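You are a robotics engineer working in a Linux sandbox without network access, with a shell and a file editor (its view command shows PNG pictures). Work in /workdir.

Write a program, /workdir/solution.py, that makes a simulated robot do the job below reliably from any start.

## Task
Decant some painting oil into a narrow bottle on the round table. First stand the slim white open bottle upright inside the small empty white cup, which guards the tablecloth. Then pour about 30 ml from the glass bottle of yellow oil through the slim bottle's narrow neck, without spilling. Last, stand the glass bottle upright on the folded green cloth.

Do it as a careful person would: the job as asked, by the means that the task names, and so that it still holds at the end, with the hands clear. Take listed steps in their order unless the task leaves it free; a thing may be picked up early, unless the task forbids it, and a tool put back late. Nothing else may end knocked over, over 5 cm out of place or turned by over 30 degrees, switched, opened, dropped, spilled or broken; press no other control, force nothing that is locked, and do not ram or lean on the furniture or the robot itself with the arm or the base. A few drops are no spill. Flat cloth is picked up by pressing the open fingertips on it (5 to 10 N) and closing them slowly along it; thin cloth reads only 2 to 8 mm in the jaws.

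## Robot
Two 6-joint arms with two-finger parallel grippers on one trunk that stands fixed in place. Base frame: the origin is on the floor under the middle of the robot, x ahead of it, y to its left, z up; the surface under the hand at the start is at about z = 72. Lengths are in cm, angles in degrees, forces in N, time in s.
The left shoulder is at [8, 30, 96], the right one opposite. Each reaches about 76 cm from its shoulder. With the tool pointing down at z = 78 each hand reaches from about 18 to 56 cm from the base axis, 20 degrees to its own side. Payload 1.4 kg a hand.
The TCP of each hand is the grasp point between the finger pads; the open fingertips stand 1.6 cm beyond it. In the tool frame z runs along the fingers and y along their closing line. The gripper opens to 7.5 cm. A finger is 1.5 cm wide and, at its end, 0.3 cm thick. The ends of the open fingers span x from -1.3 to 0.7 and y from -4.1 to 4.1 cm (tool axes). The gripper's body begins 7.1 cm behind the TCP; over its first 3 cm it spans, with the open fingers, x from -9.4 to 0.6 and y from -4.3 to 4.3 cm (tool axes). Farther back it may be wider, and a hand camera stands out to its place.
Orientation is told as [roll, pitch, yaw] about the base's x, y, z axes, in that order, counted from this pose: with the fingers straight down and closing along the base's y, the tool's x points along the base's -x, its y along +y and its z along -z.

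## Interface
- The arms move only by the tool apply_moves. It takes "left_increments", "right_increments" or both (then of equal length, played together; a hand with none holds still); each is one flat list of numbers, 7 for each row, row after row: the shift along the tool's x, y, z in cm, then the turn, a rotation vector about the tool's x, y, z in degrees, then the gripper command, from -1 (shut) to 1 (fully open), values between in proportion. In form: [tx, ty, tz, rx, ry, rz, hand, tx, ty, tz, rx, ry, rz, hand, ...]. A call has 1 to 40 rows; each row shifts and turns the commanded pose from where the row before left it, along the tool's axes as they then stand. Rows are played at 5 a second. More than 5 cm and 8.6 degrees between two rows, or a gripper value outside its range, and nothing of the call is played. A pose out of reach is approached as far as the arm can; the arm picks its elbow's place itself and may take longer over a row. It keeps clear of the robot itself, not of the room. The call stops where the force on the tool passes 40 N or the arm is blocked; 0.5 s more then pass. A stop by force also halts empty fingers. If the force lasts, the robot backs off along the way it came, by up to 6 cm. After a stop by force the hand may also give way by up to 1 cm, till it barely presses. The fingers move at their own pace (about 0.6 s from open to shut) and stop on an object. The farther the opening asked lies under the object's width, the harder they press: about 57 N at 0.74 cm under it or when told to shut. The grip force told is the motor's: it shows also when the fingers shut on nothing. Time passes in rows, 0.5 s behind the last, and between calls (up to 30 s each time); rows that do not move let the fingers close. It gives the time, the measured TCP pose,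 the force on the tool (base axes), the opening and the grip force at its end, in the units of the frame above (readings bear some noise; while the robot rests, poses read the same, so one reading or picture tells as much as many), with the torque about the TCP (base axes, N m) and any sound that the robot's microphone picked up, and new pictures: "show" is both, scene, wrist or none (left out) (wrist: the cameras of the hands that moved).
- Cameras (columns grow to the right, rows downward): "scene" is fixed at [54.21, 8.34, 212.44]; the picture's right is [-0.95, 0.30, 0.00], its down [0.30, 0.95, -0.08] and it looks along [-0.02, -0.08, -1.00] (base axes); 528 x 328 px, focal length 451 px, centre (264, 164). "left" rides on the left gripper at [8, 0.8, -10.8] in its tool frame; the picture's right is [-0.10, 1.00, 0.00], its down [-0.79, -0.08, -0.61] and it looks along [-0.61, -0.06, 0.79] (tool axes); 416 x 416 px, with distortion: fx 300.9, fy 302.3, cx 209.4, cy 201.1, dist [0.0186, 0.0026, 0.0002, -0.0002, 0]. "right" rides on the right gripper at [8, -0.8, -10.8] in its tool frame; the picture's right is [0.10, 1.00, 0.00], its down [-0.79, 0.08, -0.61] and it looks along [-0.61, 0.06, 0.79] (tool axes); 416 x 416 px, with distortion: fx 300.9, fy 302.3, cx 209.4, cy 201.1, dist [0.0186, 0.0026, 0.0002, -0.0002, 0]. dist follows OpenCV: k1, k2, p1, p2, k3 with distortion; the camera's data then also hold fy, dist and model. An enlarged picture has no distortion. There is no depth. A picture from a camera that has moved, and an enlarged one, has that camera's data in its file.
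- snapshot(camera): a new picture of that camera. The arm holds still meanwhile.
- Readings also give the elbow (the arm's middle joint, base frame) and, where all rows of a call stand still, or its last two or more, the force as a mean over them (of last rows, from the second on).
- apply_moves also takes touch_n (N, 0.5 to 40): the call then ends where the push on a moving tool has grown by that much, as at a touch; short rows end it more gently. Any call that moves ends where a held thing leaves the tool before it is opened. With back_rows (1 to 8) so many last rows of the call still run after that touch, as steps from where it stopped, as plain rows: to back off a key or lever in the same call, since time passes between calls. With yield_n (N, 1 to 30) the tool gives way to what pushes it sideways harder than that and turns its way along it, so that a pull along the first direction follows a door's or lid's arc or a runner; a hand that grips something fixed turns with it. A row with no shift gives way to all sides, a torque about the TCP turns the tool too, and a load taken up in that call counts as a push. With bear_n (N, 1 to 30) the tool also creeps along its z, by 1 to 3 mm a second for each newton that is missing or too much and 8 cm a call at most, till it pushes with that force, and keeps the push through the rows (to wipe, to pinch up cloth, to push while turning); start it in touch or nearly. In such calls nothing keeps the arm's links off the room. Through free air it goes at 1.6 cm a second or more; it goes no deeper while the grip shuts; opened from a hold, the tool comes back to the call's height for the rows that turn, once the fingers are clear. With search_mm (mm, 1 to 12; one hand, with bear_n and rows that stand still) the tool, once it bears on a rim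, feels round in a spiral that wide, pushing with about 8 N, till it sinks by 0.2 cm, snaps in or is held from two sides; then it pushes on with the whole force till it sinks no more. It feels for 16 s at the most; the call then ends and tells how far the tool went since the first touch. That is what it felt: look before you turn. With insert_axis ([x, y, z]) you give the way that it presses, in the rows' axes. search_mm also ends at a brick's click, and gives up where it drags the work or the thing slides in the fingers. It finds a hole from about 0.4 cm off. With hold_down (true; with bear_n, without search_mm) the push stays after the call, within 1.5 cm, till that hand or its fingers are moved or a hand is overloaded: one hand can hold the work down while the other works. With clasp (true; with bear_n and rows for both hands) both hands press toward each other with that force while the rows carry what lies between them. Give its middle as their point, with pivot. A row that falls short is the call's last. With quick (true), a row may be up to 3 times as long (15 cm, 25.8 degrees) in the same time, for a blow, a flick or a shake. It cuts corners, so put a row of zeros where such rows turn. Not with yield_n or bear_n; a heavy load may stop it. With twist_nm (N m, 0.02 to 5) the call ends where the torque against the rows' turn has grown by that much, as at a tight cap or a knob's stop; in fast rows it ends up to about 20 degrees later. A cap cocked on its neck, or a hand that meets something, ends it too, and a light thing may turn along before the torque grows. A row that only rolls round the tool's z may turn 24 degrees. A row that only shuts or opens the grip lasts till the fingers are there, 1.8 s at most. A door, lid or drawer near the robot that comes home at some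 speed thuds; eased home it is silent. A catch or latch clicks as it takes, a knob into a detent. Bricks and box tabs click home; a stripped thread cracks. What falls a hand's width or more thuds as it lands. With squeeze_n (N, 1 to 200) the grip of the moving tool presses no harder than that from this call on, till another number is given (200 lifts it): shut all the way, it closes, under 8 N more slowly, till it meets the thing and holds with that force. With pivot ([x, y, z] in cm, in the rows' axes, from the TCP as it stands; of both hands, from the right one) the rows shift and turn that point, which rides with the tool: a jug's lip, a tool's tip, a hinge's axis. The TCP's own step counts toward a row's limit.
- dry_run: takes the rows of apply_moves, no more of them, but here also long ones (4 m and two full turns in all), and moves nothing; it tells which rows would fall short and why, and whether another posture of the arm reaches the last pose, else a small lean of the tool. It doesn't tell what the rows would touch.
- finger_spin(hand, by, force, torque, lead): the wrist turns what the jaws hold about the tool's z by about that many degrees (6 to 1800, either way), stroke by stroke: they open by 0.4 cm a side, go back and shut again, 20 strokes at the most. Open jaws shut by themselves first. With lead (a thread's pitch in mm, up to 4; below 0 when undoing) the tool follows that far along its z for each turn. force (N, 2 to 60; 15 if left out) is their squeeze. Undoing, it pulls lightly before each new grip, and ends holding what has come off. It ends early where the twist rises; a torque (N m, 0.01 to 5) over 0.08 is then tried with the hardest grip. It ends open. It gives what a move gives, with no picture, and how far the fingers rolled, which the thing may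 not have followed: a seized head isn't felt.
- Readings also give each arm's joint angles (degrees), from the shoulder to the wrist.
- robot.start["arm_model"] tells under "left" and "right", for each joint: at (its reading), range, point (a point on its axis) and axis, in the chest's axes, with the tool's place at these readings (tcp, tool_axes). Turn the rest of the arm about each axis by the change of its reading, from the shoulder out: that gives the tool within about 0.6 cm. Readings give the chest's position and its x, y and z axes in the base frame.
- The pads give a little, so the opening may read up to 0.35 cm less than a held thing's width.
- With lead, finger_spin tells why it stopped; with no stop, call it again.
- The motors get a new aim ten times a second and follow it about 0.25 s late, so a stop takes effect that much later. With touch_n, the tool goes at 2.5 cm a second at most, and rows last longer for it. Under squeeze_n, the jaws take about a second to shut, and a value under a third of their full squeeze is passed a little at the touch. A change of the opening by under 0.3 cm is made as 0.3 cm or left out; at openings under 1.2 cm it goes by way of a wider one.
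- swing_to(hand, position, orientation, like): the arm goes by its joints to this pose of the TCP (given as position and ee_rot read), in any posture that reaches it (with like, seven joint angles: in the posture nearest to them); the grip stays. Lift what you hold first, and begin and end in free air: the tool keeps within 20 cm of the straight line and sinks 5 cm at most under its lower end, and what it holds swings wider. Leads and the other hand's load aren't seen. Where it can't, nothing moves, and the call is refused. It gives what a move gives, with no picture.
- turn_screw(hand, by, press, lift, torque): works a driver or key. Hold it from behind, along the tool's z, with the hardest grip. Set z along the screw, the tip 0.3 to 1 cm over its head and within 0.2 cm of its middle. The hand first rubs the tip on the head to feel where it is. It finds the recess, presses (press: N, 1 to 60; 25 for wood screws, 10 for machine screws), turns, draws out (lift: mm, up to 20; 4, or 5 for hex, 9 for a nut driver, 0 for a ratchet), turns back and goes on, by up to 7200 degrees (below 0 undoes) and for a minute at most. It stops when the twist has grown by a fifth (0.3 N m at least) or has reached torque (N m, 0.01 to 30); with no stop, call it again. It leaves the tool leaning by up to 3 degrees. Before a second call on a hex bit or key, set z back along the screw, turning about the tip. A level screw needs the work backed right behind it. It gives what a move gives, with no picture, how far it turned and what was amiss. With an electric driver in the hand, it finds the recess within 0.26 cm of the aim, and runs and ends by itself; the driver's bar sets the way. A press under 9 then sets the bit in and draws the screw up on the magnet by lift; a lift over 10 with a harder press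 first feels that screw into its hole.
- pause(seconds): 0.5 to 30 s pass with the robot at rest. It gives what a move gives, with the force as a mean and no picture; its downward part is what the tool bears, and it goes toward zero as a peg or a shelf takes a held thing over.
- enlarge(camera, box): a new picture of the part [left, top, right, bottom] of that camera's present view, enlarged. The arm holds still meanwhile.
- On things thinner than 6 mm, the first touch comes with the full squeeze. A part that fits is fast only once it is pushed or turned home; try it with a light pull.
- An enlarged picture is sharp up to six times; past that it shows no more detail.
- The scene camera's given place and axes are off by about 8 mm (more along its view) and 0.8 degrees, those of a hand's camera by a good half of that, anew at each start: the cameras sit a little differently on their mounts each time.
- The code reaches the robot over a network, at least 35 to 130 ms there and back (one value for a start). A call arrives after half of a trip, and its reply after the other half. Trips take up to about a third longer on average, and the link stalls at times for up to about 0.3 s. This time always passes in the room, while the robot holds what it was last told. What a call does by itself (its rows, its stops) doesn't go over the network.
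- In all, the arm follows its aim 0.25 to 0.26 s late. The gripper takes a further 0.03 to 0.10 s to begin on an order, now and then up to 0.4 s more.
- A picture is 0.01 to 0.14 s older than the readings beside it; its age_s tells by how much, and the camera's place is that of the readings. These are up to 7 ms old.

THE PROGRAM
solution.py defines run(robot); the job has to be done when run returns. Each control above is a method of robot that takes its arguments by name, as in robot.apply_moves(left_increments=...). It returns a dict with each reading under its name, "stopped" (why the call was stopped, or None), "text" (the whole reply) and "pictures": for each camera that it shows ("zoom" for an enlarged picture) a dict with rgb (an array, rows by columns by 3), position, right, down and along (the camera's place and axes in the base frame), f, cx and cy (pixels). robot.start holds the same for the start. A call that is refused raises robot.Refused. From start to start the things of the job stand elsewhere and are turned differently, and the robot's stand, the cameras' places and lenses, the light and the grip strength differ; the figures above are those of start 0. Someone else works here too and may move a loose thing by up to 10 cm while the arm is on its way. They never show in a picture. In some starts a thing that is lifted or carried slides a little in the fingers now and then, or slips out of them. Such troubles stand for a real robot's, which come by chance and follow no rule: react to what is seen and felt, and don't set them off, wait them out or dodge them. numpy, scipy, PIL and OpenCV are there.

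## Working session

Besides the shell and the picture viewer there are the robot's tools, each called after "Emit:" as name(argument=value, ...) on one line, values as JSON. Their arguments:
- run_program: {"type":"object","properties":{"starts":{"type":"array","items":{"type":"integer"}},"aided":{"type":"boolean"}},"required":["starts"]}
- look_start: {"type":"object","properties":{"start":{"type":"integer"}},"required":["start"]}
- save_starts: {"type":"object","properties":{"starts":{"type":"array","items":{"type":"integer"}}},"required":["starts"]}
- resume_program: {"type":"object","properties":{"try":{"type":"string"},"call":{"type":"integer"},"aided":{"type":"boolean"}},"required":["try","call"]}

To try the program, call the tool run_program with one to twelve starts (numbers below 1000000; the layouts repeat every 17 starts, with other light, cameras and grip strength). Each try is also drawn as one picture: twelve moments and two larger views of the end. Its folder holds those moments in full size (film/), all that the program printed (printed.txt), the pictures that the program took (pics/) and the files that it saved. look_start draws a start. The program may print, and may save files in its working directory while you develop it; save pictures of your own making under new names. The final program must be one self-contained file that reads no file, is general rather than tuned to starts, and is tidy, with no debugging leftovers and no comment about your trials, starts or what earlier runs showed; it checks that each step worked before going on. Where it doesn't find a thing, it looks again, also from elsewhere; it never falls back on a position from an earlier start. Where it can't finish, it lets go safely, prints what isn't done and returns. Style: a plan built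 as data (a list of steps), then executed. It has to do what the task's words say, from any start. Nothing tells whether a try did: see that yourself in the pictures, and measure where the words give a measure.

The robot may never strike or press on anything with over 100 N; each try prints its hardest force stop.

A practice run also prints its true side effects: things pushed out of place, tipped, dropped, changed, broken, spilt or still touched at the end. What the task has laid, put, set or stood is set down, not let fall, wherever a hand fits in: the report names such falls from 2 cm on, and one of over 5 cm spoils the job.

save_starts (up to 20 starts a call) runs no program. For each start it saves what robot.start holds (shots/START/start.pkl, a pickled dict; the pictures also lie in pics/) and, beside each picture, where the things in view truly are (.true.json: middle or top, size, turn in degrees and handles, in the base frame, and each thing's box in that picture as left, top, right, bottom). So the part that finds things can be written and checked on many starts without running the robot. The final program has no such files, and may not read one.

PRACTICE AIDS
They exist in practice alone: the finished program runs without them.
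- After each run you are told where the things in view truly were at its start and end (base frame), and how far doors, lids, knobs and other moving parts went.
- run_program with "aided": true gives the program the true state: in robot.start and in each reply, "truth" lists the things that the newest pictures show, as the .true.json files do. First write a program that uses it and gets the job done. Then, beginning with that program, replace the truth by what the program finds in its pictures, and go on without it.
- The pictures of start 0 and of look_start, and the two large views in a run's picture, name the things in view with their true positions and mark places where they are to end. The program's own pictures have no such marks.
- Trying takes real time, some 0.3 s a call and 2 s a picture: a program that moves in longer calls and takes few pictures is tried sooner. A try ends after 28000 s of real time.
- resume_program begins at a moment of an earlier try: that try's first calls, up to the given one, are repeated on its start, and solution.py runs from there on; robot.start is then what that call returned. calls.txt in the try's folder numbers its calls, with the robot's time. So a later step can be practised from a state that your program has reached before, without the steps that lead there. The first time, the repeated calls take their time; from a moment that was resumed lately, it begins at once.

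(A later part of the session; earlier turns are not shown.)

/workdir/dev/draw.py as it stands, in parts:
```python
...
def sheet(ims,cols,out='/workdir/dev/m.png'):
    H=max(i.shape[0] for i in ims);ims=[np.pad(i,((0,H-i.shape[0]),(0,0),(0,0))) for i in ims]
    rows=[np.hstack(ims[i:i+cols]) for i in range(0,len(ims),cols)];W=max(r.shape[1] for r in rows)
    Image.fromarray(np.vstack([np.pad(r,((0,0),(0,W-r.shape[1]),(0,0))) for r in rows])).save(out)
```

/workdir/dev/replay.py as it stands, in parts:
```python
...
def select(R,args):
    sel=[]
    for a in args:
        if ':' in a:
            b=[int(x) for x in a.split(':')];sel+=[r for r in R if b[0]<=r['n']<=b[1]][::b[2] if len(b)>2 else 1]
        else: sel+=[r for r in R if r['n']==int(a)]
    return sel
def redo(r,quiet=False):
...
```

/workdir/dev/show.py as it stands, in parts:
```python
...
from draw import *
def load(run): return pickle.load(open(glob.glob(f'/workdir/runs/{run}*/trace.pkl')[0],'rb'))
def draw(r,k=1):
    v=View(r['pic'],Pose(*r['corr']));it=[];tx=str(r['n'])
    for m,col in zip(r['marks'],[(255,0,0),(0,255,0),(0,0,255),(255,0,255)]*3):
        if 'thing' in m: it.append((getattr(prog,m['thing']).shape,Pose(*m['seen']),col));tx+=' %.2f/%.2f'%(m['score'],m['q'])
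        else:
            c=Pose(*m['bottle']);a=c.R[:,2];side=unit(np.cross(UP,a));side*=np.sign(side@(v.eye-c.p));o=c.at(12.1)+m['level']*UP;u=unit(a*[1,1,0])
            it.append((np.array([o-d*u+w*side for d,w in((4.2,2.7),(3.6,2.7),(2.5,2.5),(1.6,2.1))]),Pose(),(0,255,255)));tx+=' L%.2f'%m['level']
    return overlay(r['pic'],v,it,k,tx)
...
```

Emit:
run_program(starts=[0,1,2,3,4,5], aided=true)

```text
start 0: the program ran to its end; ended at 55 s after 25 calls; force stops 0; side effects: varnish bottle is still touched; picture: runs/016_start0/film.png
truly, at the start (base frame, cm): empty varnish bottle middle [68.7, 18.0, 79.5], turned -38.0 degrees; mixing cup top [59.4, 11.3, 72.4], turned -166.0 degrees; linseed oil bottle middle [46.6, 9.3, 79.1], turned 124.0 degrees; folded cleaning cloth middle [54.2, -10.3, 73.0], turned -43.0 degrees; water tub middle [50.3, -41.3, 78.2], turned -153.0 degrees; mixing cup middle [59.4, 11.3, 75.5], turned -166.0 degrees; paint tube middle [65.2, -30.9, 72.7], turned 130.0 degrees; paint tube middle [66.8, -32.6, 72.7], turned 130.0 degrees; white bottle cap middle [33.9, 1.4, 73.1], turned -135.0 degrees; tube cap middle [68.8, -27.8, 73.1], turned 130.0 degrees; paint tube middle [68.4, -34.3, 72.7], turned 130.0 degrees; narrow white paintbrush middle [72.8, 28.8, 79.2], turned -157.0 degrees; tube cap middle [70.4, -29.6, 73.1], turned 130.0 degrees; paint tube middle [69.7, -36.3, 72.7], turned 130.0 degrees; tube cap middle [72.0, -31.3, 73.1], turned 130.0 degrees; red brush pot middle [73.8, 30.3, 77.0], turned -135.0 degrees
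truly, at the end (base frame, cm): empty varnish bottle middle [59.9, 11.6, 91.5], turned -87.0 degrees; mixing cup top [59.4, 11.3, 72.4], turned -166.0 degrees; linseed oil bottle middle [46.6, 9.3, 79.1], turned 124.0 degrees; folded cleaning cloth middle [54.2, -10.3, 73.0], turned -43.0 degrees; mixing cup middle [59.4, 11.3, 75.5], turned -166.0 degrees; white bottle cap middle [33.9, 1.4, 73.1], turned -135.0 degrees; orange bottle cap middle [65.8, 4.9, 73.2], turned -135.0 degrees; black round paintbrush middle [77.6, 26.1, 84.4], turned -153.0 degrees; narrow white paintbrush middle [72.8, 28.8, 79.2], turned -157.0 degrees; capped round paintbrush middle [79.0, 27.6, 85.7], turned -147.0 degrees; fine round paintbrush middle [77.9, 27.2, 83.2], turned -130.0 degrees; wide white paintbrush middle [75.8, 28.8, 79.3], turned -138.0 degrees; brown round paintbrush middle [78.3, 27.6, 82.8], turned -130.0 degrees; orange round paintbrush middle [79.1, 29.7, 84.0], turned -142.0 degrees; red brush pot middle [73.8, 30.3, 77.0], turned -135.0 degrees; dark putty eraser middle [79.6, 14.8, 72.9]
find the things
pick up the slim bottle
stand the slim bottle in the cup
rog.run(P)
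         ~~~~~~~~^^^
  File "/workdir/dev/prog.py", line 1098, in run
    step.act(job)
    ~~~~~~~~^^^^^
  File "/workdir/dev/prog.py", line 1022, in stand_slim
    raise Trouble("the slim bottle does not line up with the cup")
prog.Trouble: the slim bottle does not line up with the cup

start 1: the program ran to its end; ended at 158 s after 82 calls; force stops 0; side effects: oil bottle tipped; oil bottle is still touched; picture: runs/016_start1/film.png
truly, at the start (base frame, cm): empty varnish bottle middle [61.9, 24.3, 79.5], turned 75.0 degrees; mixing cup top [56.1, 16.1, 72.4], turned 48.0 degrees; linseed oil bottle middle [40.6, -0.8, 79.1], turned -131.0 degrees; folded cleaning cloth middle [53.7, -14.2, 73.0], turned -89.0 degrees; water tub middle [50.3, -41.3, 78.2], turned -153.0 degrees; mixing cup middle [56.1, 16.1, 75.5], turned 48.0 degrees; paint tube middle [65.2, -30.9, 72.7], turned 130.0 degrees; paint tube middle [66.8, -32.6, 72.7], turned 130.0 degrees; tube cap middle [68.8, -27.8, 73.1], turned 130.0 degrees; white bottle cap middle [33.9, 1.4, 73.1], turned -135.0 degrees; paint tube middle [68.4, -34.3, 72.7], turned 130.0 degrees; narrow white paintbrush middle [72.8, 28.8, 79.2], turned -157.0 degrees; tube cap middle [70.4, -29.6, 73.1], turned 130.0 degrees; paint tube middle [69.7, -36.3, 72.7], turned 130.0 degrees; tube cap middle [72.0, -31.3, 73.1], turned 130.0 degrees; red brush pot middle [73.8, 30.3, 77.0], turned -135.0 degrees
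truly, at the end (base frame, cm): empty varnish bottle middle [57.0, 16.4, 79.9], turned 7.0 degrees; mixing cup top [56.1, 16.1, 72.4], turned 48.0 degrees; linseed oil bottle middle [62.8, 14.0, 92.3], turned -133.0 degrees; folded cleaning cloth middle [53.7, -14.2, 73.0], turned -89.0 degrees; mixing cup middle [56.1, 16.1, 75.5], turned 48.0 degrees; orange bottle cap middle [65.8, 4.9, 73.2], turned -135.0 degrees; black round paintbrush middle [77.6, 26.1, 84.4], turned -153.0 degrees; narrow white paintbrush middle [72.8, 28.8, 79.2], turned -157.0 degrees; capped round paintbrush middle [79.0, 27.6, 85.7], turned -147.0 degrees; fine round paintbrush middle [77.9, 27.2, 83.2], turned -130.0 degrees; wide white paintbrush middle [75.8, 28.8, 79.3], turned -138.0 degrees; brown round paintbrush middle [78.3, 27.6, 82.8], turned -130.0 degrees; orange round paintbrush middle [79.1, 29.7, 84.0], turned -142.0 degrees; red brush pot middle [73.8, 30.3, 77.0], turned -135.0 degrees; dark putty eraser middle [79.6, 14.8, 72.9]; medium flat paintbrush middle [77.8, 32.6, 82.1], turned -99.0 degrees
find the things
pick up the slim bottle
stand the slim bottle in the cup
pick up the oil bottle
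pour 30 ml into the slim bottle
~^^^^^^^^^^^^^^^^^^^^^^^^^^^^^^^^^^^^^^^^^^^^^^^^^^^^^^^^^^
  File "/workdir/dev/prog.py", line 599, in _play
    raise Trouble(reply["stopped"] or f"the {self.side} hand did not get there")
prog.Trouble: stopped in row 3 (right hand): the arm was blocked; the commanded pose is now the measured one

start 2: the program ran to its end; ended at 131 s after 57 calls; force stops 0; side effects: oil bottle tipped; oil bottle is still touched; picture: runs/016_start2/film.png
truly, at the start (base frame, cm): empty varnish bottle middle [65.5, 11.4, 79.5], turned -148.0 degrees; mixing cup top [55.9, 3.5, 72.4], turned -154.0 degrees; linseed oil bottle middle [45.0, -7.1, 79.1], turned 20.0 degrees; folded cleaning cloth middle [60.5, -17.3, 73.0], turned 85.0 degrees; water tub middle [50.3, -48.4, 78.2], turned -153.0 degrees; white bottle cap middle [33.9, -5.7, 73.1], turned -135.0 degrees; paint tube middle [65.2, -37.9, 72.7], turned 130.0 degrees; paint tube middle [66.8, -39.7, 72.7], turned 130.0 degrees; tube cap middle [68.8, -34.9, 73.1], turned 130.0 degrees; mixing cup middle [55.9, 3.5, 75.5], turned -154.0 degrees; paint tube middle [68.4, -41.4, 72.7], turned 130.0 degrees; narrow white paintbrush middle [72.8, 21.7, 79.2], turned -157.0 degrees; tube cap middle [70.4, -36.7, 73.1], turned 130.0 degrees; wide orange flat paintbrush middle [76.0, 28.8, 83.9], turned -107.0 degrees; red brush pot middle [73.8, 23.2, 77.0], turned -135.0 degrees; paint tube middle [69.7, -43.4, 72.7], turned 130.0 degrees
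truly, at the end (base frame, cm): empty varnish bottle middle [57.1, 3.4, 79.9], turned 161.0 degrees; mixing cup top [55.9, 3.5, 72.4], turned -154.0 degrees; linseed oil bottle middle [63.4, 1.9, 89.2], turned 18.0 degrees; folded cleaning cloth middle [60.5, -17.3, 73.0], turned 85.0 degrees; mixing cup middle [55.9, 3.5, 75.5], turned -154.0 degrees; orange bottle cap middle [65.8, -2.1, 73.2], turned -135.0 degrees; black round paintbrush middle [77.6, 19.1, 84.4], turned -153.0 degrees; narrow white paintbrush middle [72.8, 21.7, 79.2], turned -157.0 degrees; fine round paintbrush middle [77.9, 20.2, 83.2], turned -130.0 degrees; dark putty eraser middle [79.6, 7.8, 72.9]; capped round paintbrush middle [79.0, 20.6, 85.7], turned -147.0 degrees; wide white paintbrush middle [75.8, 21.8, 79.3], turned -138.0 degrees; brown round paintbrush middle [78.3, 20.5, 82.8], turned -130.0 degrees; orange round paintbrush middle [79.1, 22.6, 84.0], turned -142.0 degrees; red brush pot middle [73.8, 23.2, 77.0], turned -135.0 degrees; medium flat paintbrush middle [77.8, 25.5, 82.1], turned -99.0 degrees
find the things
pick up the slim bottle
stand the slim bottle in the cup
pick up the oil bottle
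pour 30 ml into the slim bottle

    try: f=old(s,thing,expected,pivot,spread,*axes);return f
           ~~~^^^^^^^^^^^^^^^^^^^^^^^^^^^^^^^^^^^^^
  File "/workdir/dev/prog.py", line 349, in locate
    raise Trouble(f"the {thing.name} is not where it was expected")
prog.Trouble: the oil bottle's collar is not where it was expected

start 3: the program ran to its end; ended at 90 s after 37 calls; force stops 0; side effects: none; picture: runs/016_start3/film.png
truly, at the start (base frame, cm): empty varnish bottle middle [70.9, 10.9, 79.5], turned -58.0 degrees; mixing cup top [58.3, 5.4, 72.4], turned -126.0 degrees; linseed oil bottle middle [63.1, -6.2, 79.1], turned -171.0 degrees; folded cleaning cloth middle [50.9, -23.2, 73.0], turned -27.0 degrees; water tub middle [57.4, -48.4, 78.2], turned -153.0 degrees; white bottle cap middle [41.0, -5.7, 73.1], turned -135.0 degrees; mixing cup middle [58.3, 5.4, 75.5], turned -126.0 degrees; paint tube middle [72.3, -37.9, 72.7], turned 130.0 degrees; paint tube middle [73.9, -39.7, 72.7], turned 130.0 degrees; tube cap middle [75.9, -34.9, 73.1], turned 130.0 degrees; paint tube middle [75.4, -41.4, 72.7], turned 130.0 degrees; tube cap middle [77.5, -36.7, 73.1], turned 130.0 degrees; narrow white paintbrush middle [79.8, 21.7, 79.2], turned -157.0 degrees; paint tube middle [76.8, -43.4, 72.7], turned 130.0 degrees; tube cap middle [79.0, -38.4, 73.1], turned 130.0 degrees; red brush pot middle [80.9, 23.2, 77.0], turned -135.0 degrees
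truly, at the end (base frame, cm): empty varnish bottle middle [59.6, 6.0, 79.9], turned -111.0 degrees; mixing cup top [58.5, 5.5, 72.4], turned -127.0 degrees; linseed oil bottle middle [63.1, -6.2, 79.1], turned -171.0 degrees; folded cleaning cloth middle [50.9, -23.2, 73.0], turned -27.0 degrees; orange bottle cap middle [72.8, -2.1, 73.2], turned -135.0 degrees; mixing cup middle [58.5, 5.5, 75.5], turned -127.0 degrees; white bottle cap middle [41.0, -5.7, 73.1], turned -135.0 degrees; paint tube middle [82.9, -28.3, 72.7], turned 131.0 degrees; paint tube middle [72.3, -37.9, 72.7], turned 130.0 degrees; paint tube middle [84.3, -30.2, 72.7], turned 131.0 degrees; charcoal box middle [91.7, -18.9, 73.0], turned -123.0 degrees; paint tube middle [86.0, -31.8, 72.7], turned 131.0 degrees; charcoal box tray middle [91.7, -18.9, 72.6], slid to 0.0 (shut 0.0, open 8.2); tube cap middle [89.6, -28.7, 73.1], turned 131.0 degrees; paint tube middle [87.5, -33.6, 72.7], turned 131.0 degrees; dark putty eraser middle [86.6, 7.8, 72.9]
truly, parts that move: charcoal box tray slides from 0 (shut) to 82 (open) mm: 0 at the start, 0 to 0 on the way, 0 at the end
find the things
pick up the slim bottle
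stand the slim bottle in the cup
pick up the oil bottle
e 981, in pick
    arm.line(backed(grasp, distance).moved(sighting.place))
    ~~~~~~~~^^^^^^^^^^^^^^^^^^^^^^^^^^^^^^^^^^^^^^^^^^^^^^^
  File "/workdir/dev/prog.py", line 529, in line
    raise Trouble(f"the {self.side} hand's way is out of reach")
prog.Trouble: the right hand's way is out of reach

start 4: the program ran to its end; ended at 46 s after 16 calls; force stops 0; side effects: varnish bottle is still touched; picture: runs/016_start4/film.png
truly, at the start (base frame, cm): empty varnish bottle middle [72.7, 11.5, 79.5], turned 6.0 degrees; mixing cup top [64.6, 1.1, 72.4], turned 15.0 degrees; linseed oil bottle middle [43.8, -13.4, 79.1], turned 117.0 degrees; folded cleaning cloth middle [60.4, -20.9, 73.0], turned -155.0 degrees; water tub middle [57.4, -48.4, 78.2], turned -153.0 degrees; white bottle cap middle [41.0, -5.7, 73.1], turned -135.0 degrees; paint tube middle [72.3, -37.9, 72.7], turned 130.0 degrees; paint tube middle [73.9, -39.7, 72.7], turned 130.0 degrees; tube cap middle [75.9, -34.9, 73.1], turned 130.0 degrees; mixing cup middle [64.6, 1.1, 75.5], turned 15.0 degrees; paint tube middle [75.4, -41.4, 72.7], turned 130.0 degrees; narrow white paintbrush middle [79.8, 21.7, 79.2], turned -157.0 degrees; paint tube middle [76.8, -43.4, 72.7], turned 130.0 degrees; red brush pot middle [80.9, 23.2, 77.0], turned -135.0 degrees; wide orange flat paintbrush middle [83.1, 28.8, 83.9], turned -107.0 degrees; paint tube middle [78.5, -45.0, 72.7], turned 130.0 degrees
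truly, at the end (base frame, cm): empty varnish bottle middle [63.5, 0.3, 91.5], turned -28.0 degrees; mixing cup top [64.6, 1.1, 72.4], turned 15.0 degrees; linseed oil bottle middle [43.8, -13.4, 79.1], turned 117.0 degrees; folded cleaning cloth middle [60.4, -20.9, 73.0], turned -155.0 degrees; mixing cup middle [64.6, 1.1, 75.5], turned 15.0 degrees; orange bottle cap middle [72.8, -2.1, 73.2], turned -135.0 degrees; narrow white paintbrush middle [79.8, 21.7, 79.2], turned -157.0 degrees; black round paintbrush middle [84.7, 19.1, 84.4], turned -153.0 degrees; fine round paintbrush middle [85.0, 20.2, 83.2], turned -130.0 degrees; capped round paintbrush middle [86.1, 20.6, 85.7], turned -147.0 degrees; wide white paintbrush middle [82.8, 21.8, 79.3], turned -138.0 degrees; brown round paintbrush middle [85.4, 20.5, 82.8], turned -130.0 degrees; dark putty eraser middle [86.6, 7.8, 72.9]; orange round paintbrush middle [86.2, 22.6, 84.0], turned -142.0 degrees; red brush pot middle [80.9, 23.2, 77.0], turned -135.0 degrees; medium flat paintbrush middle [84.9, 25.5, 82.1], turned -99.0 degrees
find the things
pick up the slim bottle
stand the slim bottle in the cup
51, in _
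    try: f=old(s,thing,expected,pivot,spread,*axes);return f
           ~~~^^^^^^^^^^^^^^^^^^^^^^^^^^^^^^^^^^^^^
  File "/workdir/dev/prog.py", line 349, in locate
    raise Trouble(f"the {thing.name} is not where it was expected")
prog.Trouble: the slim bottle is not where it was expected

start 5: the program ran to its end; ended at 51 s after 22 calls; force stops 0; side effects: varnish bottle is still touched; picture: runs/016_start5/film.png
truly, at the start (base frame, cm): empty varnish bottle middle [68.7, 16.2, 79.5], turned 4.0 degrees; mixing cup top [62.7, 7.6, 72.4], turned 86.0 degrees; linseed oil bottle middle [61.2, -7.3, 79.1], turned -4.0 degrees; folded cleaning cloth middle [47.7, -21.3, 73.0], turned 141.0 degrees; water tub middle [57.4, -48.4, 78.2], turned -153.0 degrees; white bottle cap middle [41.0, -5.7, 73.1], turned -135.0 degrees; mixing cup middle [62.7, 7.6, 75.5], turned 86.0 degrees; paint tube middle [72.3, -37.9, 72.7], turned 130.0 degrees; paint tube middle [73.9, -39.7, 72.7], turned 130.0 degrees; tube cap middle [75.9, -34.9, 73.1], turned 130.0 degrees; paint tube middle [75.4, -41.4, 72.7], turned 130.0 degrees; tube cap middle [77.5, -36.7, 73.1], turned 130.0 degrees; narrow white paintbrush middle [79.8, 21.7, 79.2], turned -157.0 degrees; paint tube middle [76.8, -43.4, 72.7], turned 130.0 degrees; red brush pot middle [80.9, 23.2, 77.0], turned -135.0 degrees; wide orange flat paintbrush middle [83.1, 28.8, 83.9], turned -107.0 degrees
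truly, at the end (base frame, cm): empty varnish bottle middle [61.6, 6.7, 90.7], turned -33.0 degrees; mixing cup top [62.7, 7.6, 72.4], turned 86.0 degrees; linseed oil bottle middle [61.2, -7.3, 79.1], turned -4.0 degrees; folded cleaning cloth middle [47.7, -21.3, 73.0], turned 141.0 degrees; white bottle cap middle [41.0, -5.7, 73.1], turned -135.0 degrees; mixing cup middle [62.7, 7.6, 75.5], turned 86.0 degrees; orange bottle cap middle [72.8, -2.1, 73.2], turned -135.0 degrees; narrow white paintbrush middle [79.8, 21.7, 79.2], turned -157.0 degrees; black round paintbrush middle [84.7, 19.1, 84.4], turned -153.0 degrees; wide white paintbrush middle [82.8, 21.8, 79.3], turned -138.0 degrees; fine round paintbrush middle [85.0, 20.2, 83.2], turned -130.0 degrees; capped round paintbrush middle [86.1, 20.6, 85.7], turned -147.0 degrees; brown round paintbrush middle [85.4, 20.5, 82.8], turned -130.0 degrees; red brush pot middle [80.9, 23.2, 77.0], turned -135.0 degrees; orange round paintbrush middle [86.2, 22.6, 84.0], turned -142.0 degrees; medium flat paintbrush middle [84.9, 25.5, 82.1], turned -99.0 degrees
find the things
pick up the slim bottle
stand the slim bottle in the cup
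51, in _
    try: f=old(s,thing,expected,pivot,spread,*axes);return f
           ~~~^^^^^^^^^^^^^^^^^^^^^^^^^^^^^^^^^^^^^
  File "/workdir/dev/prog.py", line 349, in locate
    raise Trouble(f"the {thing.name} is not where it was expected")
prog.Trouble: the slim bottle is not where it was expected
```

```bash
cd /workdir/dev; python brief.py 016 | grep -v "raise\|File"; for s in 0 4 5; do echo == $s; grep -A30 "stand the slim" ../runs/016_start$s/trace.txt | grep "^[0-9]" | cut -c1-150; done
```

```text
===== 016_start0 ['25', 't55']
   11 t27 GRIP 2.89 [-0.05  0.03 10.49] bend [ 1.62  0.53 -1.09]
   prog.Trouble: the slim bottle does not line up with the cup
   minq {'SLIM': '0.58@18 sc0.32', 'CUP': '0.99@14 sc0.91'}
===== 016_start1 ['82', 't158']
   11 t26 GRIP 2.90 [-0.11  0.18 10.54] bend [ 3.14 -1.52 -2.8 ]
   33 t74 MOVED empty varnish bottle [56.2 15.8 80. ] -> [57.  16.4 79.9] tilt 0
   46 t108 GRIP 5.63 [-0.07  0.07  7.4 ] bend [3.79 1.79 3.88]
   51 t116 STANCE 155 20 52 watch [-9.04 28.13  0.86]
   81 t155    TEXT stopped in row 3 (right hand): the arm was blocked; the commanded pose is now the measured one
   prog.Trouble: stopped in row 3 (right hand): the arm was blocked; the commanded pose is now the measured one
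   minq {'SLIM': '0.48@16 sc0.46', 'CUP': '0.84@35 sc0.68', 'NECK': '0.79@50 sc0.17', 'OIL': '0.62@42 sc0.51', 'COLLAR': '0.57@70 sc0.66'}
   gauge 52:179 57:169 62:88 66:177 72:181 75:180 77:181 79:184 79:182 | full/skew 177.33 0.50 poured -1.6
   true gap mean [-0.37 -0.17  1.28] min [-0.5  -0.29  0.91] max [-0.23 -0.    1.47] true-own [ 0.12 -0.16  0.16  1.07]
===== 016_start2 ['57', 't131']
   11 t27 GRIP 2.91 [ 0.04 -0.01 10.54] bend [ 0.24  0.65 -0.39]
   41 t101 GRIP 5.70 [-0.03  0.08  7.47] bend [-1.64 -1.3  -3.47]
   46 t109 STANCE 165 10 52 watch [-12.04  24.08  -0.37]
   prog.Trouble: the oil bottle's collar is not where it was expected
   minq {'SLIM': '0.59@16 sc0.37', 'CUP': '0.84@30 sc0.69', 'NECK': '0.72@45 sc0.58', 'OIL': '0.77@39 sc0.71', 'COLLAR': '0.42@56 sc0.48'}
   gauge 52:168 57:167 1:1 | full/skew',s.full,s.skew,'poured %.1f'%(s.full-volume_below(r[0]+s.skew,r[1])) if s.full else '');return r
   true gap mean [-0.2  -0.01  3.62] min [-0.2  -0.01  3.62] max [-0.2  -0.01  3.62] true-own [-0.03 -0.01  0.19 -1.1 ]
===== 016_start3 ['37', 't90']
   11 t30 GRIP 2.92 [ 0.12  0.05 10.44] bend [ 0.53  2.68 -0.57]
   prog.Trouble: the right hand's way is out of reach
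   minq {'SLIM': '0.48@16 sc0.37', 'CUP': '0.88@31 sc0.65', 'NECK': '0.84@31 sc0.69', 'OIL': '0.74@37 sc0.77'}
===== 016_start4 ['16', 't46']
   11 t30 GRIP 2.91 [ 0.05 -0.15 10.28] bend [ 0.37 -1.9  -0.69]
   prog.Trouble: the slim bottle is not where it was expected
   minq {'SLIM': '0.37@16 sc0.33', 'CUP': '0.90@14 sc0.94'}
===== 016_start5 ['22', 't51']
   11 t28 GRIP 2.91 [-0.12 -0.01 10.65] bend [-2.3   1.36  1.09]
   prog.Trouble: the slim bottle is not where it was expected
   minq {'SLIM': '0.39@22 sc0.36', 'CUP': '1.00@16 sc0.92'}
== 0
12 t31 ## stand the slim bottle in the cup
13 t36 r 16 at [47.8 -0.5 89.1] err [ 0.21 -0.09  0.07] dq [-0.2  0.1 -0.3  0.  -0.2  0. ] sl 33 op 7.50
14 t36   see CUP sc 0.91 q 0.99 (0.99 0.99) d [ 0.64 -0.27  0.06] lean [-1.  -0.4 -0. ] true-place [ 0.26  0.07 -0.06]
15 t42 l 20 at [59.  11.3 93.6] err [-0.19  0.09 -0.42] dq [ 0.1  0.3  0.1  0.5 -0.2  0.1] sl 18 op 2.89
16 t42   see CUP sc 0.91 q 1.00 (1.00 1.00) d [-0.05  0.02  0.02] lean [-0.2 -0.1  0. ] true-place [ 0.31  0.05 -0.08]
16 t42   see SLIM sc 0.32 q 0.70 (0.35 0.70) d [-0.9  -0.75  0.47] lean [ 0.3 -0.6 -0. ] true-place [ 0.91  0.51 -0.22]
17 t44 l 3 at [60.3 11.8 94.3] err [ 0.1  -0.    0.26] dq [-0.  -0.1 -0.3  0.1  0.2 -0. ] sl 16 op 2.89
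18 t44   see CUP sc 0.92 q 1.00 (1.00 1.00) d [ 0.06 -0.01  0.07] lean [-0.2  0.2 -0. ] true-place [ 0.25  0.06 -0.15]
18 t44   see SLIM sc 0.33 q 0.58 (0.29 0.58) d [-0.67 -0.46  0.29] lean [ 0.1 -0.4  0. ] true-place [ 0.48  0.23 -0.01]
19 t47 l 2 at [59.7 11.7 93.8] err [-0.03  0.07 -0.27] dq [ 0.   0.2  0.1 -0.   0.2  0. ] sl 16 op 2.89
20 t47   see CUP sc 0.93 q 1.00 (1.00 1.00) d [-0.06 -0.03 -0.04] lean [-0.1 -0.   0. ] true-place [ 0.31  0.09 -0.11]
20 t47   see SLIM sc 0.33 q 0.67 (0.31 0.67) d [-0.99 -0.78  0.51] lean [ 0.1 -0.5 -0. ] true-place [ 0.97  0.71 -0.21]
21 t50 l 1 at [60.2 11.7 94.4] err [ 0.05 -0.13  0.33] dq [-0.  -0.5  0.4 -0.7 -0.2 -0.1] sl 16 op 2.89
22 t50   see CUP sc 0.92 q 1.00 (1.00 1.00) d [0.01 0.01 0.02] lean [-0.1 -0.   0. ] true-place [ 0.3   0.08 -0.13]
22 t50   see SLIM sc 0.33 q 0.59 (0.33 0.59) d [-0.51 -0.27  0.25] lean [-0.  -0.2  0. ] true-place [0.4  0.12 0.04]
23 t52 l 2 at [59.7 11.7 93.7] err [ 0.11  0.06 -0.35] dq [ 0.2  0.3  0.2 -0.5 -0.4  0.1] sl 16 op 2.89
24 t52   see CUP sc 0.92 q 1.00 (1.00 1.00) d [ 0.03  0.03 -0.02] lean [-0.1  0.   0. ] true-place [ 0.27  0.05 -0.1 ]
24 t52   see SLIM sc 0.34 q 0.65 (0.36 0.65) d [-1.04 -0.89  0.53] lean [-0.2 -0.4  0. ] true-place [ 1.03  0.69 -0.25]
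25 t55 l 2 at [60.  11.9 94.2] err [-0.05 -0.12  0.11] dq [-0.1 -0.1 -0.   0.   0.  -0. ] sl 15 op 2.89
25 t55 Traceback (most recent call last):
== 4
12 t33 ## stand the slim bottle in the cup
13 t40 r 25 at [47.8 -5.4 88.7] err [-0.12  0.08 -0.08] dq [ 0.2  0.   0.1 -0.  -0.4  0.3] sl 37 op 7.49
14 t40   see CUP sc 0.95 q 0.90 (0.90 0.90) d [ 1.96 -1.09  0.05] lean [ 2.5  1.2 -0. ] true-place [ 0.64  0.69 -0.05]
15 t46 l 19 at [64.   0.7 93.2] err [-0.04  0.15 -0.58] dq [0.1 0.3 0.3 0.  0.1 0. ] sl 14 op 2.91
16 t46   see CUP sc 0.94 q 0.95 (0.95 0.95) d [0.11 0.02 0.07] lean [ 0.   0.3 -0. ] true-place [ 0.53  0.66 -0.12]
16 t46   see SLIM sc 0.33 q 0.37 (0.37 0.36) d [ 2.33 -2.16  0.66] lean [-1.3 -1.1  0. ] true-place [-2.65  1.83  0.37]
16 t46 Traceback (most recent call last):
== 5
12 t31 ## stand the slim bottle in the cup
13 t36 r 17 at [49.6  0.4 88.8] err [ 0.08 -0.06 -0.06] dq [-0.1  0.3 -0.5  0.5 -0.1  0.1] sl 30 op 7.50
14 t36   see CUP sc 0.94 q 1.00 (1.00 1.00) d [-0.91 -1.17  0.04] lean [-0.6 -0.3 -0. ] true-place [ 0.11  0.27 -0.04]
15 t40 l 14 at [62.6  7.5 93.2] err [-0.04  0.24 -1.03] dq [ 0.1  0.4  1.  -0.6  0.4 -0.2] sl 12 op 2.91
16 t40   see CUP sc 0.92 q 1.00 (1.00 1.00) d [-0.    0.03  0.03] lean [-0.2  0.   0. ] true-place [ 0.12  0.23 -0.07]
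16 t40   see SLIM sc 0.40 q 0.57 (0.57 0.41) d [ 1.24 -3.66  1.91] lean [ 1.3  0.6 -0. ] true-place [-0.83  3.1  -1.93]
17 t44 l 8 at [61.6 10.7 94.3] err [ 0.08 -0.04  0.14] dq [ 0.   0.3 -0.9  0.7 -0.2  0.3] sl 19 op 2.91
18 t44   see CUP sc 0.93 q 1.00 (1.00 1.00) d [0.08 0.02 0.08] lean [-0.3  0.3 -0. ] true-place [ 0.04  0.22 -0.15]
18 t44   see SLIM sc 0.50 q 0.69 (0.69 0.20) d [-0.28 -1.27  0.11] lean [1.3 0.4 0. ] true-place [ 0.39  0.88 -0.11]
19 t48 l 6 at [62.9  8.6 94.3] err [-0.06 -0.01  0.13] dq [-0.  -0.3  0.2 -0.  -0.   0.2] sl 13 op 2.91
20 t48   see CUP sc 0.93 q 1.00 (1.00 1.00) d [-0.03 -0.06 -0.09] lean [ 0.1  0.1 -0. ] true-place [ 0.06  0.28 -0.06]
20 t48   see SLIM sc 0.37 q 0.49 (0.49 0.32) d [ 1.31  0.1  -0.55] lean [1.1 0.3 0. ] true-place [-1.09 -0.31  0.57]
21 t51 l 5 at [61.5  7.2 93.9] err [-0.01  0.06 -0.29] dq [ 0.1  0.2  0.2 -0.2 -0.1  0. ] sl 16 op 2.91
22 t51   see CUP sc 0.92 q 1.00 (1.00 1.00) d [-0.01 -0.03 -0.01] lean [ 0.2  0.1 -0. ] true-place [ 0.08  0.31 -0.05]
22 t51   see SLIM sc 0.36 q 0.39 (0.39 0.37) d [ 1.17  0.01 -0.63] lean [ 1.2  0.3 -0. ] true-place [-0.91 -0.37  0.57]
22 t51 Traceback (most recent call last):
```

```bash
cd /workdir/dev; cat > multi.py <<'E'
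"""multi.py cols scale RUN:n[,n..] ...   (prefix r to rerun locate)"""
import sys
from replay import *
ims=[]
for a in sys.argv[3:]:
    run,ns=a.lstrip('r').split('=');R=load(run.replace('/','_start'))
    for r in select(R,ns.split(',')):
        if a[0]=='r': redo(r)
        ims.append(draw(r,float(sys.argv[2])*(416/528 if r['pic']['rgb'].shape[1]==528 else 1)))
sheet(ims,int(sys.argv[1]))
E
sed -i "s#glob.glob(f'/workdir/runs/{run}\*/trace.pkl')\[0\]#(glob.glob(f'/workdir/runs/{run}/trace.pkl') or glob.glob(f'/workdir/runs/{run}*/trace.pkl'))[0]#" show.py; python multi.py 4 1 016/0=16,22,24 016/4=14,16 016/5=16,20,22
```

```text
(no output)
```

View /workdir/dev/m.png

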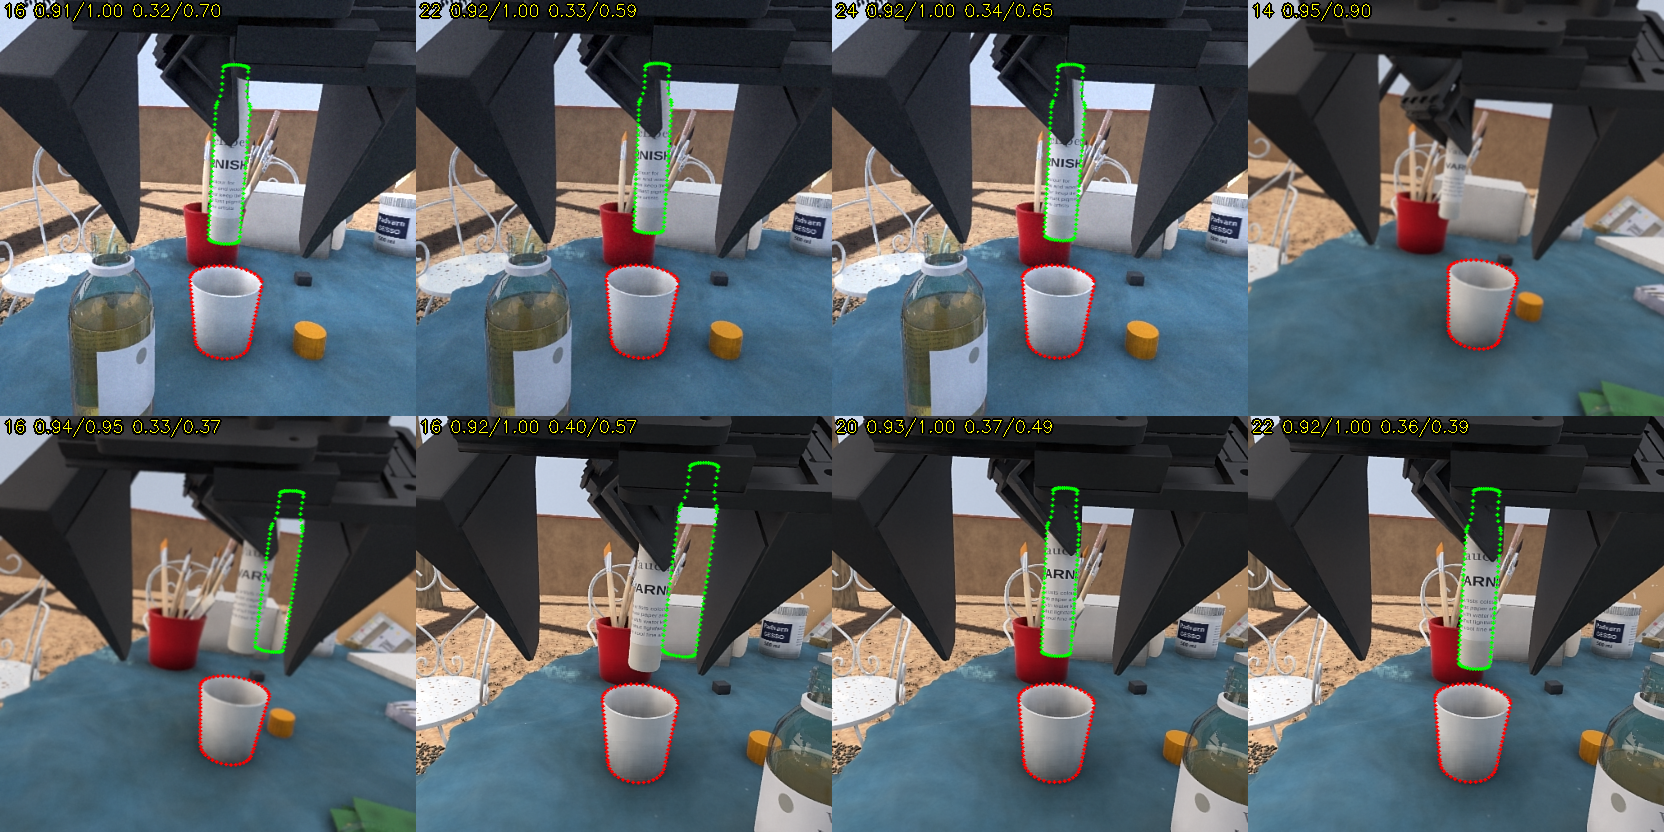

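```bash
cd /workdir/dev; sed -n '/^22 /,/^36 /p' ../runs/016_start1/trace.txt | cut -c1-130; grep "^7[5-9]\|^8[0-9]" ../runs/016_start1/trace.txt | grep -v see | cut -c1-150; echo; grep "^3[2-9]" ../runs/016_start3/trace.txt | cut -c1-150; python multi.py 4 1 016/1=54,57,60,63,78 016/2=50,53,56
```

```text
22 t54   see CUP sc 0.95 q 0.98 (0.98 0.98) d [-0.03 -0.    0.01] lean [-0.1 -0.2  0. ] true-place [ 1.23 -1.22 -1.4 ]
22 t54   see SLIM sc 0.47 q 0.58 (0.58 0.25) d [-1.12  0.68  2.43] lean [0.7 0.3 0. ] true-place [ 1.06 -1.26 -0.7 ]
23 t59 l 11 at [55.8 16.3 83.3] err [ 0.07 -0.08  0.02] dq [-0.   0.1 -0.1 -0.2 -0.1 -0.1] sl 37 op 2.90
24 t60 l 2 at [55.8 16.3 83. ] err [ 0.13 -0.05  0.16] dq [ 0.  -0.  -0.3  0.1 -0.1 -0. ] sl 37 op 2.90
25 t62 l 3 at [55.8 16.4 82.5] err [0.09 0.07 0.05] dq [ 0.1 -0.   0.  -0.2 -0.1  0. ] sl 37 op 2.90
26 t63 l 3 at [55.8 16.4 82.3] err [ 0.08 -0.02  0.26] dq [-0.  -0.2 -0.2  0.3  0.  -0.1] sl 37 op 2.90
27 t65 l 2 at [55.9 16.3 82. ] err [ 0.18 -0.08  0.32] dq [-0.  -0.2 -0.2 -0.  -0.1  0.1] sl 38 op 2.90
28 t66 l 3 at [55.7 16.3 81.4] err [ 0.03 -0.06  0.11] dq [-0.  -0.1 -0.1  0.1 -0.  -0.2] sl 38 op 2.90
29 t68 l 2 at [55.8 16.4 81.1] err [0.16 0.01 0.25] dq [ 0.1 -0.2 -0.1 -0.  -0.1  0.2] sl 38 op 2.90
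30 t69 l 3 at [55.9 16.3 80.8] err [ 0.25 -0.11  0.35] dq [-0.1 -0.2 -0.3 -0.2 -0.  -0.2] sl 38 op 2.90
31 t70 l 2 at [56.1 16.3 80.8] err [ 0.45 -0.1   0.71] dq [ 0.  -0.6  0.  -0.9 -0.1 -0.1] sl 38 op 2.90
32 t72 l 3 at [56.1 16.3 80.8] err [ 0.01 -0.01  0.01] dq [-0.  0. -0.  0.  0. -0.] sl 38 op 2.90
33 t74 MOVED empty varnish bottle [56.2 15.8 80. ] -> [57.  16.4 79.9] tilt 0
34 t77 l 9 at [51.  21.2 87.7] err [ 0.14 -0.22  0.14] dq [-0.3  0.  -0.1 -0.3  0.  -0. ] sl 44 op 7.49
35 t77   see CUP sc 0.68 q 0.84 (0.84 0.84) d [-0.06  0.02  0.13] lean [-0.5 -0.   0. ] true-place [ 1.29 -1.24 -1.53]
35 t77   see NECK sc 0.65 q 0.82 (0.82 0.82) d [ 0.29 -0.01  0.18] lean [ 0.1  0.5 -0. ] 
36 t85 l 34 at [30.9 33.  98.9] err [-0.06 -0.01 -0.07] dq [-0.1 -0.   0.2 -0.1  0.1 -0. ] sl 9 op 7.49
75 t151 r 2 at [62.4 14.5 91.6] err [0.15 0.04 0.18] dq [-0.1  0.2 -0.7  0.4  0.1  0.1] sl 19 op 5.63
76 t151 AIM gap [-0.45 -0.07  1.27] tilt 79.0 mouth [55.77 17.54 90.58] true [-0.23 -0.29  1.46] tilt 80
77 t151 GAUGE tilt 79.0 level -0.17 head 0.55 V0skew 184.5 off [ 0.81 -1.01 -2.87] full/skew 177.33 0.50 poured -4.3
78 t152 r 1 at [62.3 14.6 91.6] err [0.04 0.1  0.05] dq [ 0.1  0.2 -0.4  0.  -0.  -0.1] sl 19 op 5.63
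79 t152 AIM gap [-0.31 -0.12  1.31] tilt 79.1 mouth [55.74 17.53 90.51] true [-0.19 -0.37  1.56] tilt 80
80 t152 GAUGE tilt 79.1 level -0.20 head 0.53 V0skew 181.8 off [ 0.81 -0.99 -2.77] full/skew 177.33 0.50 poured -1.6
81 t155    TEXT stopped in row 3 (right hand): the arm was blocked; the commanded pose is now the measured one
81 t155 r 1 at [61.7 14.  89.9] err [-0.5  -0.47 -1.65] dq [-0.  -0.1  1.1  2.2 -0.1  0.1] sl 19 op 5.63
82 t158 r 11 at [61.7 15.  95. ] err [0.2  0.15 2.14] dq [ 0.  -2.3  2.5 -3.8 -0.1 -0. ] sl 10 op 5.62
82 t158 Traceback (most recent call last):

32 t74 l 21 at [31.  32.9 99.1] err [-0.05 -0.07  0.11] dq [-0.  -0.3  0.   0.1 -0.3  0.4] sl 13 op 7.48
32 t74 ## pick up the oil bottle
33 t78 r 15 at [ 51.6 -10.8  92. ] err [-0.05  0.11  0.13] dq [ 0.2 -0.3  0.3 -0.3 -0.1  0.1] sl 22 op 7.52
34 t78   see OIL sc 0.90 q 0.81 (0.81 0.48) d [-0.38 -0.37 -0.41] lean [ 0.1 -0.  -0. ] true-place [-0.52  0.67  0.41]
36 t90 r 38 at [ 62.4 -13.5  86.3] err [-0.05 -0.04 -0.12] dq [-0.   0.2 -0.1  0.2  0.  -0. ] sl 7 op 7.52
37 t90   see OIL sc 0.77 q 0.74 (0.74 0.74) d [0.16 0.55 0.34] lean [-1.5  4.2  0. ] true-place [-0.68  0.13  0.07]
37 t90 Traceback (most recent call last):
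```

View /workdir/dev/m.png

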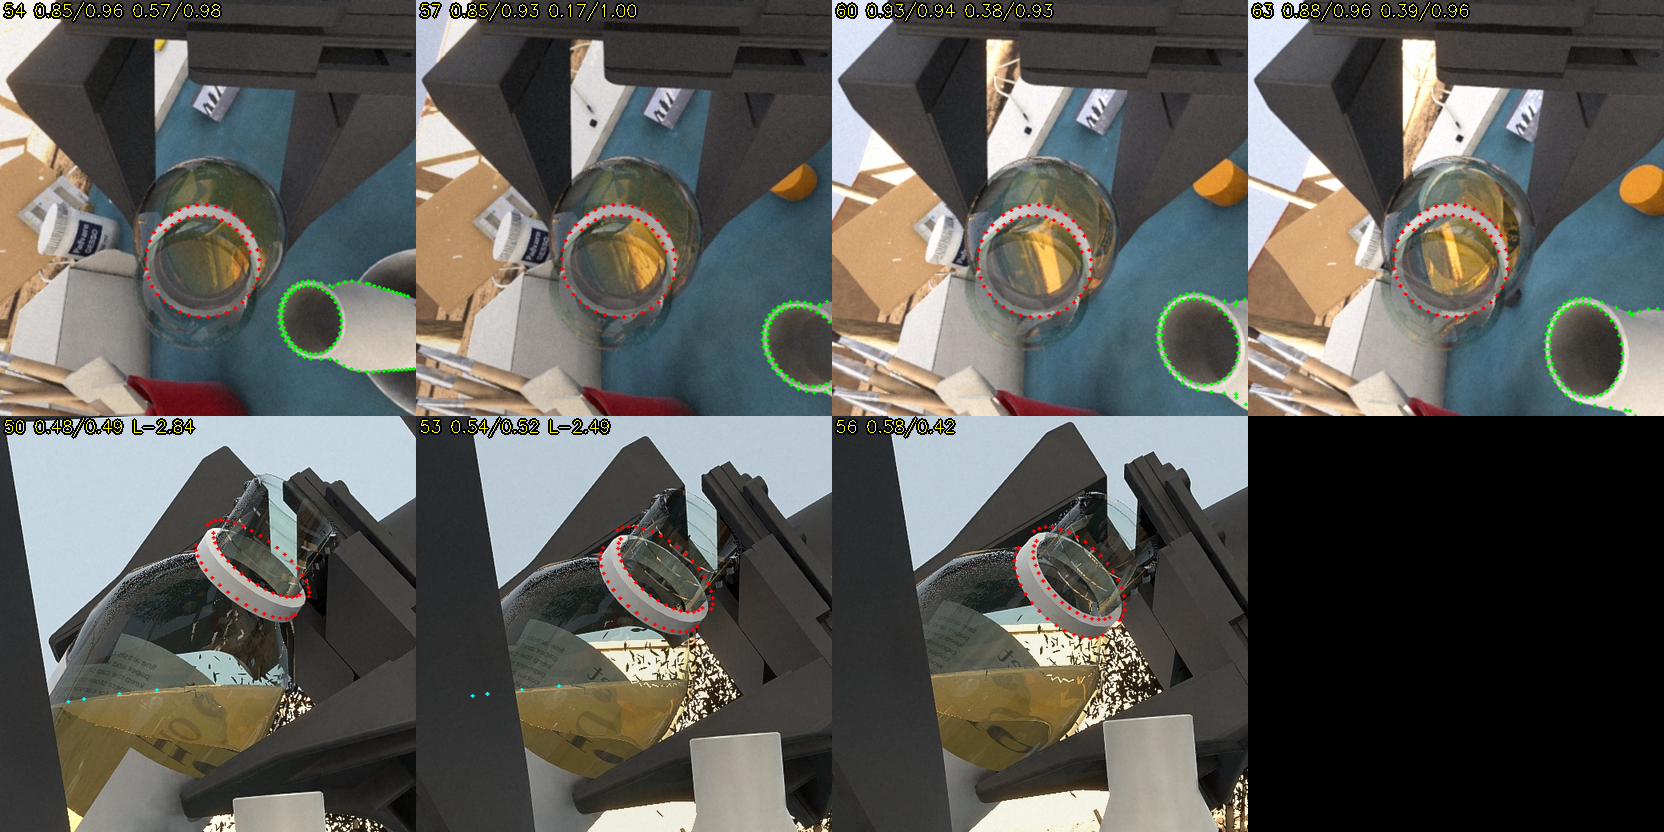

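```bash
cd /workdir/runs/016_start1; ls; sed -n '78,82p' calls.txt | cut -c1-700; ls pics | head -3; grep -n "blocked" -r ../*/printed.txt | cut -c1-200 | head
```

```text
calls.txt
film
film.png
pics
printed.txt
solution.py
trace.pkl
trace.txt
78 152.5 s apply_moves
79 152.5 s snapshot
80 152.8 s enlarge
81 154.7 s apply_moves
82 158.1 s apply_moves
000_left.json
000_left.png
000_right.json
../005_start15/printed.txt:50:35 76 r t 56.5 err [-0.79 -0.44 -2.68] q [ 26.  55.  73. -13. -10.  92.] dq [-0.1  0.9  0.5  3.1  0.1 -0.4] op 5.71 stopped in row 1 (right hand): the arm was blocked; th
../008_start15/printed.txt:16:5 dt 1.3 gap 9.68 ang 14.0 mv 2.62 [ 0.2 -3.2 -2.7 -7.9  0.   1.1] [0.8, -0.3, -1.7] stopped in row 1 (right hand): the arm was blocked; the comm
../008_start15/printed.txt:19:1 dt 1.3 gap 5.99 ang 8.7 mv 2.50 [-0.  -2.3 -1.1 -5.3  0.2  0.6] [0.9, 0.9, -0.8] stopped in row 1 (right hand): the arm was blocked; the comm
../008_start15/printed.txt:25:4 dt 1.3 gap 6.54 ang 8.6 mv 2.72 [ 0.1 -1.8 -3.3 -3.5  0.1  0.6] [0.1, -0.4, -0.6] stopped in row 1 (right hand): the arm was blocked; the comm
../008_start15/printed.txt:36:4 dt 1.3 gap 12.66 ang 16.9 mv 2.44 [  0.1  -1.3 -10.1  -5.3   0.1   1.7] [2.0, 0.2, -1.4] stopped in row 1 (right hand): the arm was blocked; the comm
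../008_start15/printed.txt:41:3 dt 1.2 gap 7.77 ang 10.3 mv 2.21 [ 0.1 -0.4 -6.9 -2.9  0.2  0.6] [1.5, -0.1, -1.5] stopped in row 1 (right hand): the arm was blocked; the comm
../008_start15/printed.txt:45:2 dt 1.3 gap 6.28 ang 8.3 mv 2.85 [ 0.1 -1.5 -3.5 -3.3  0.2  0.4] [2.7, 0.5, -0.8] stopped in row 1 (right hand): the arm was blocked; the comm
../016_start1/printed.txt:9:prog.Trouble: stopped in row 3 (right hand): the arm was blocked; the commanded pose is now the measured one
```

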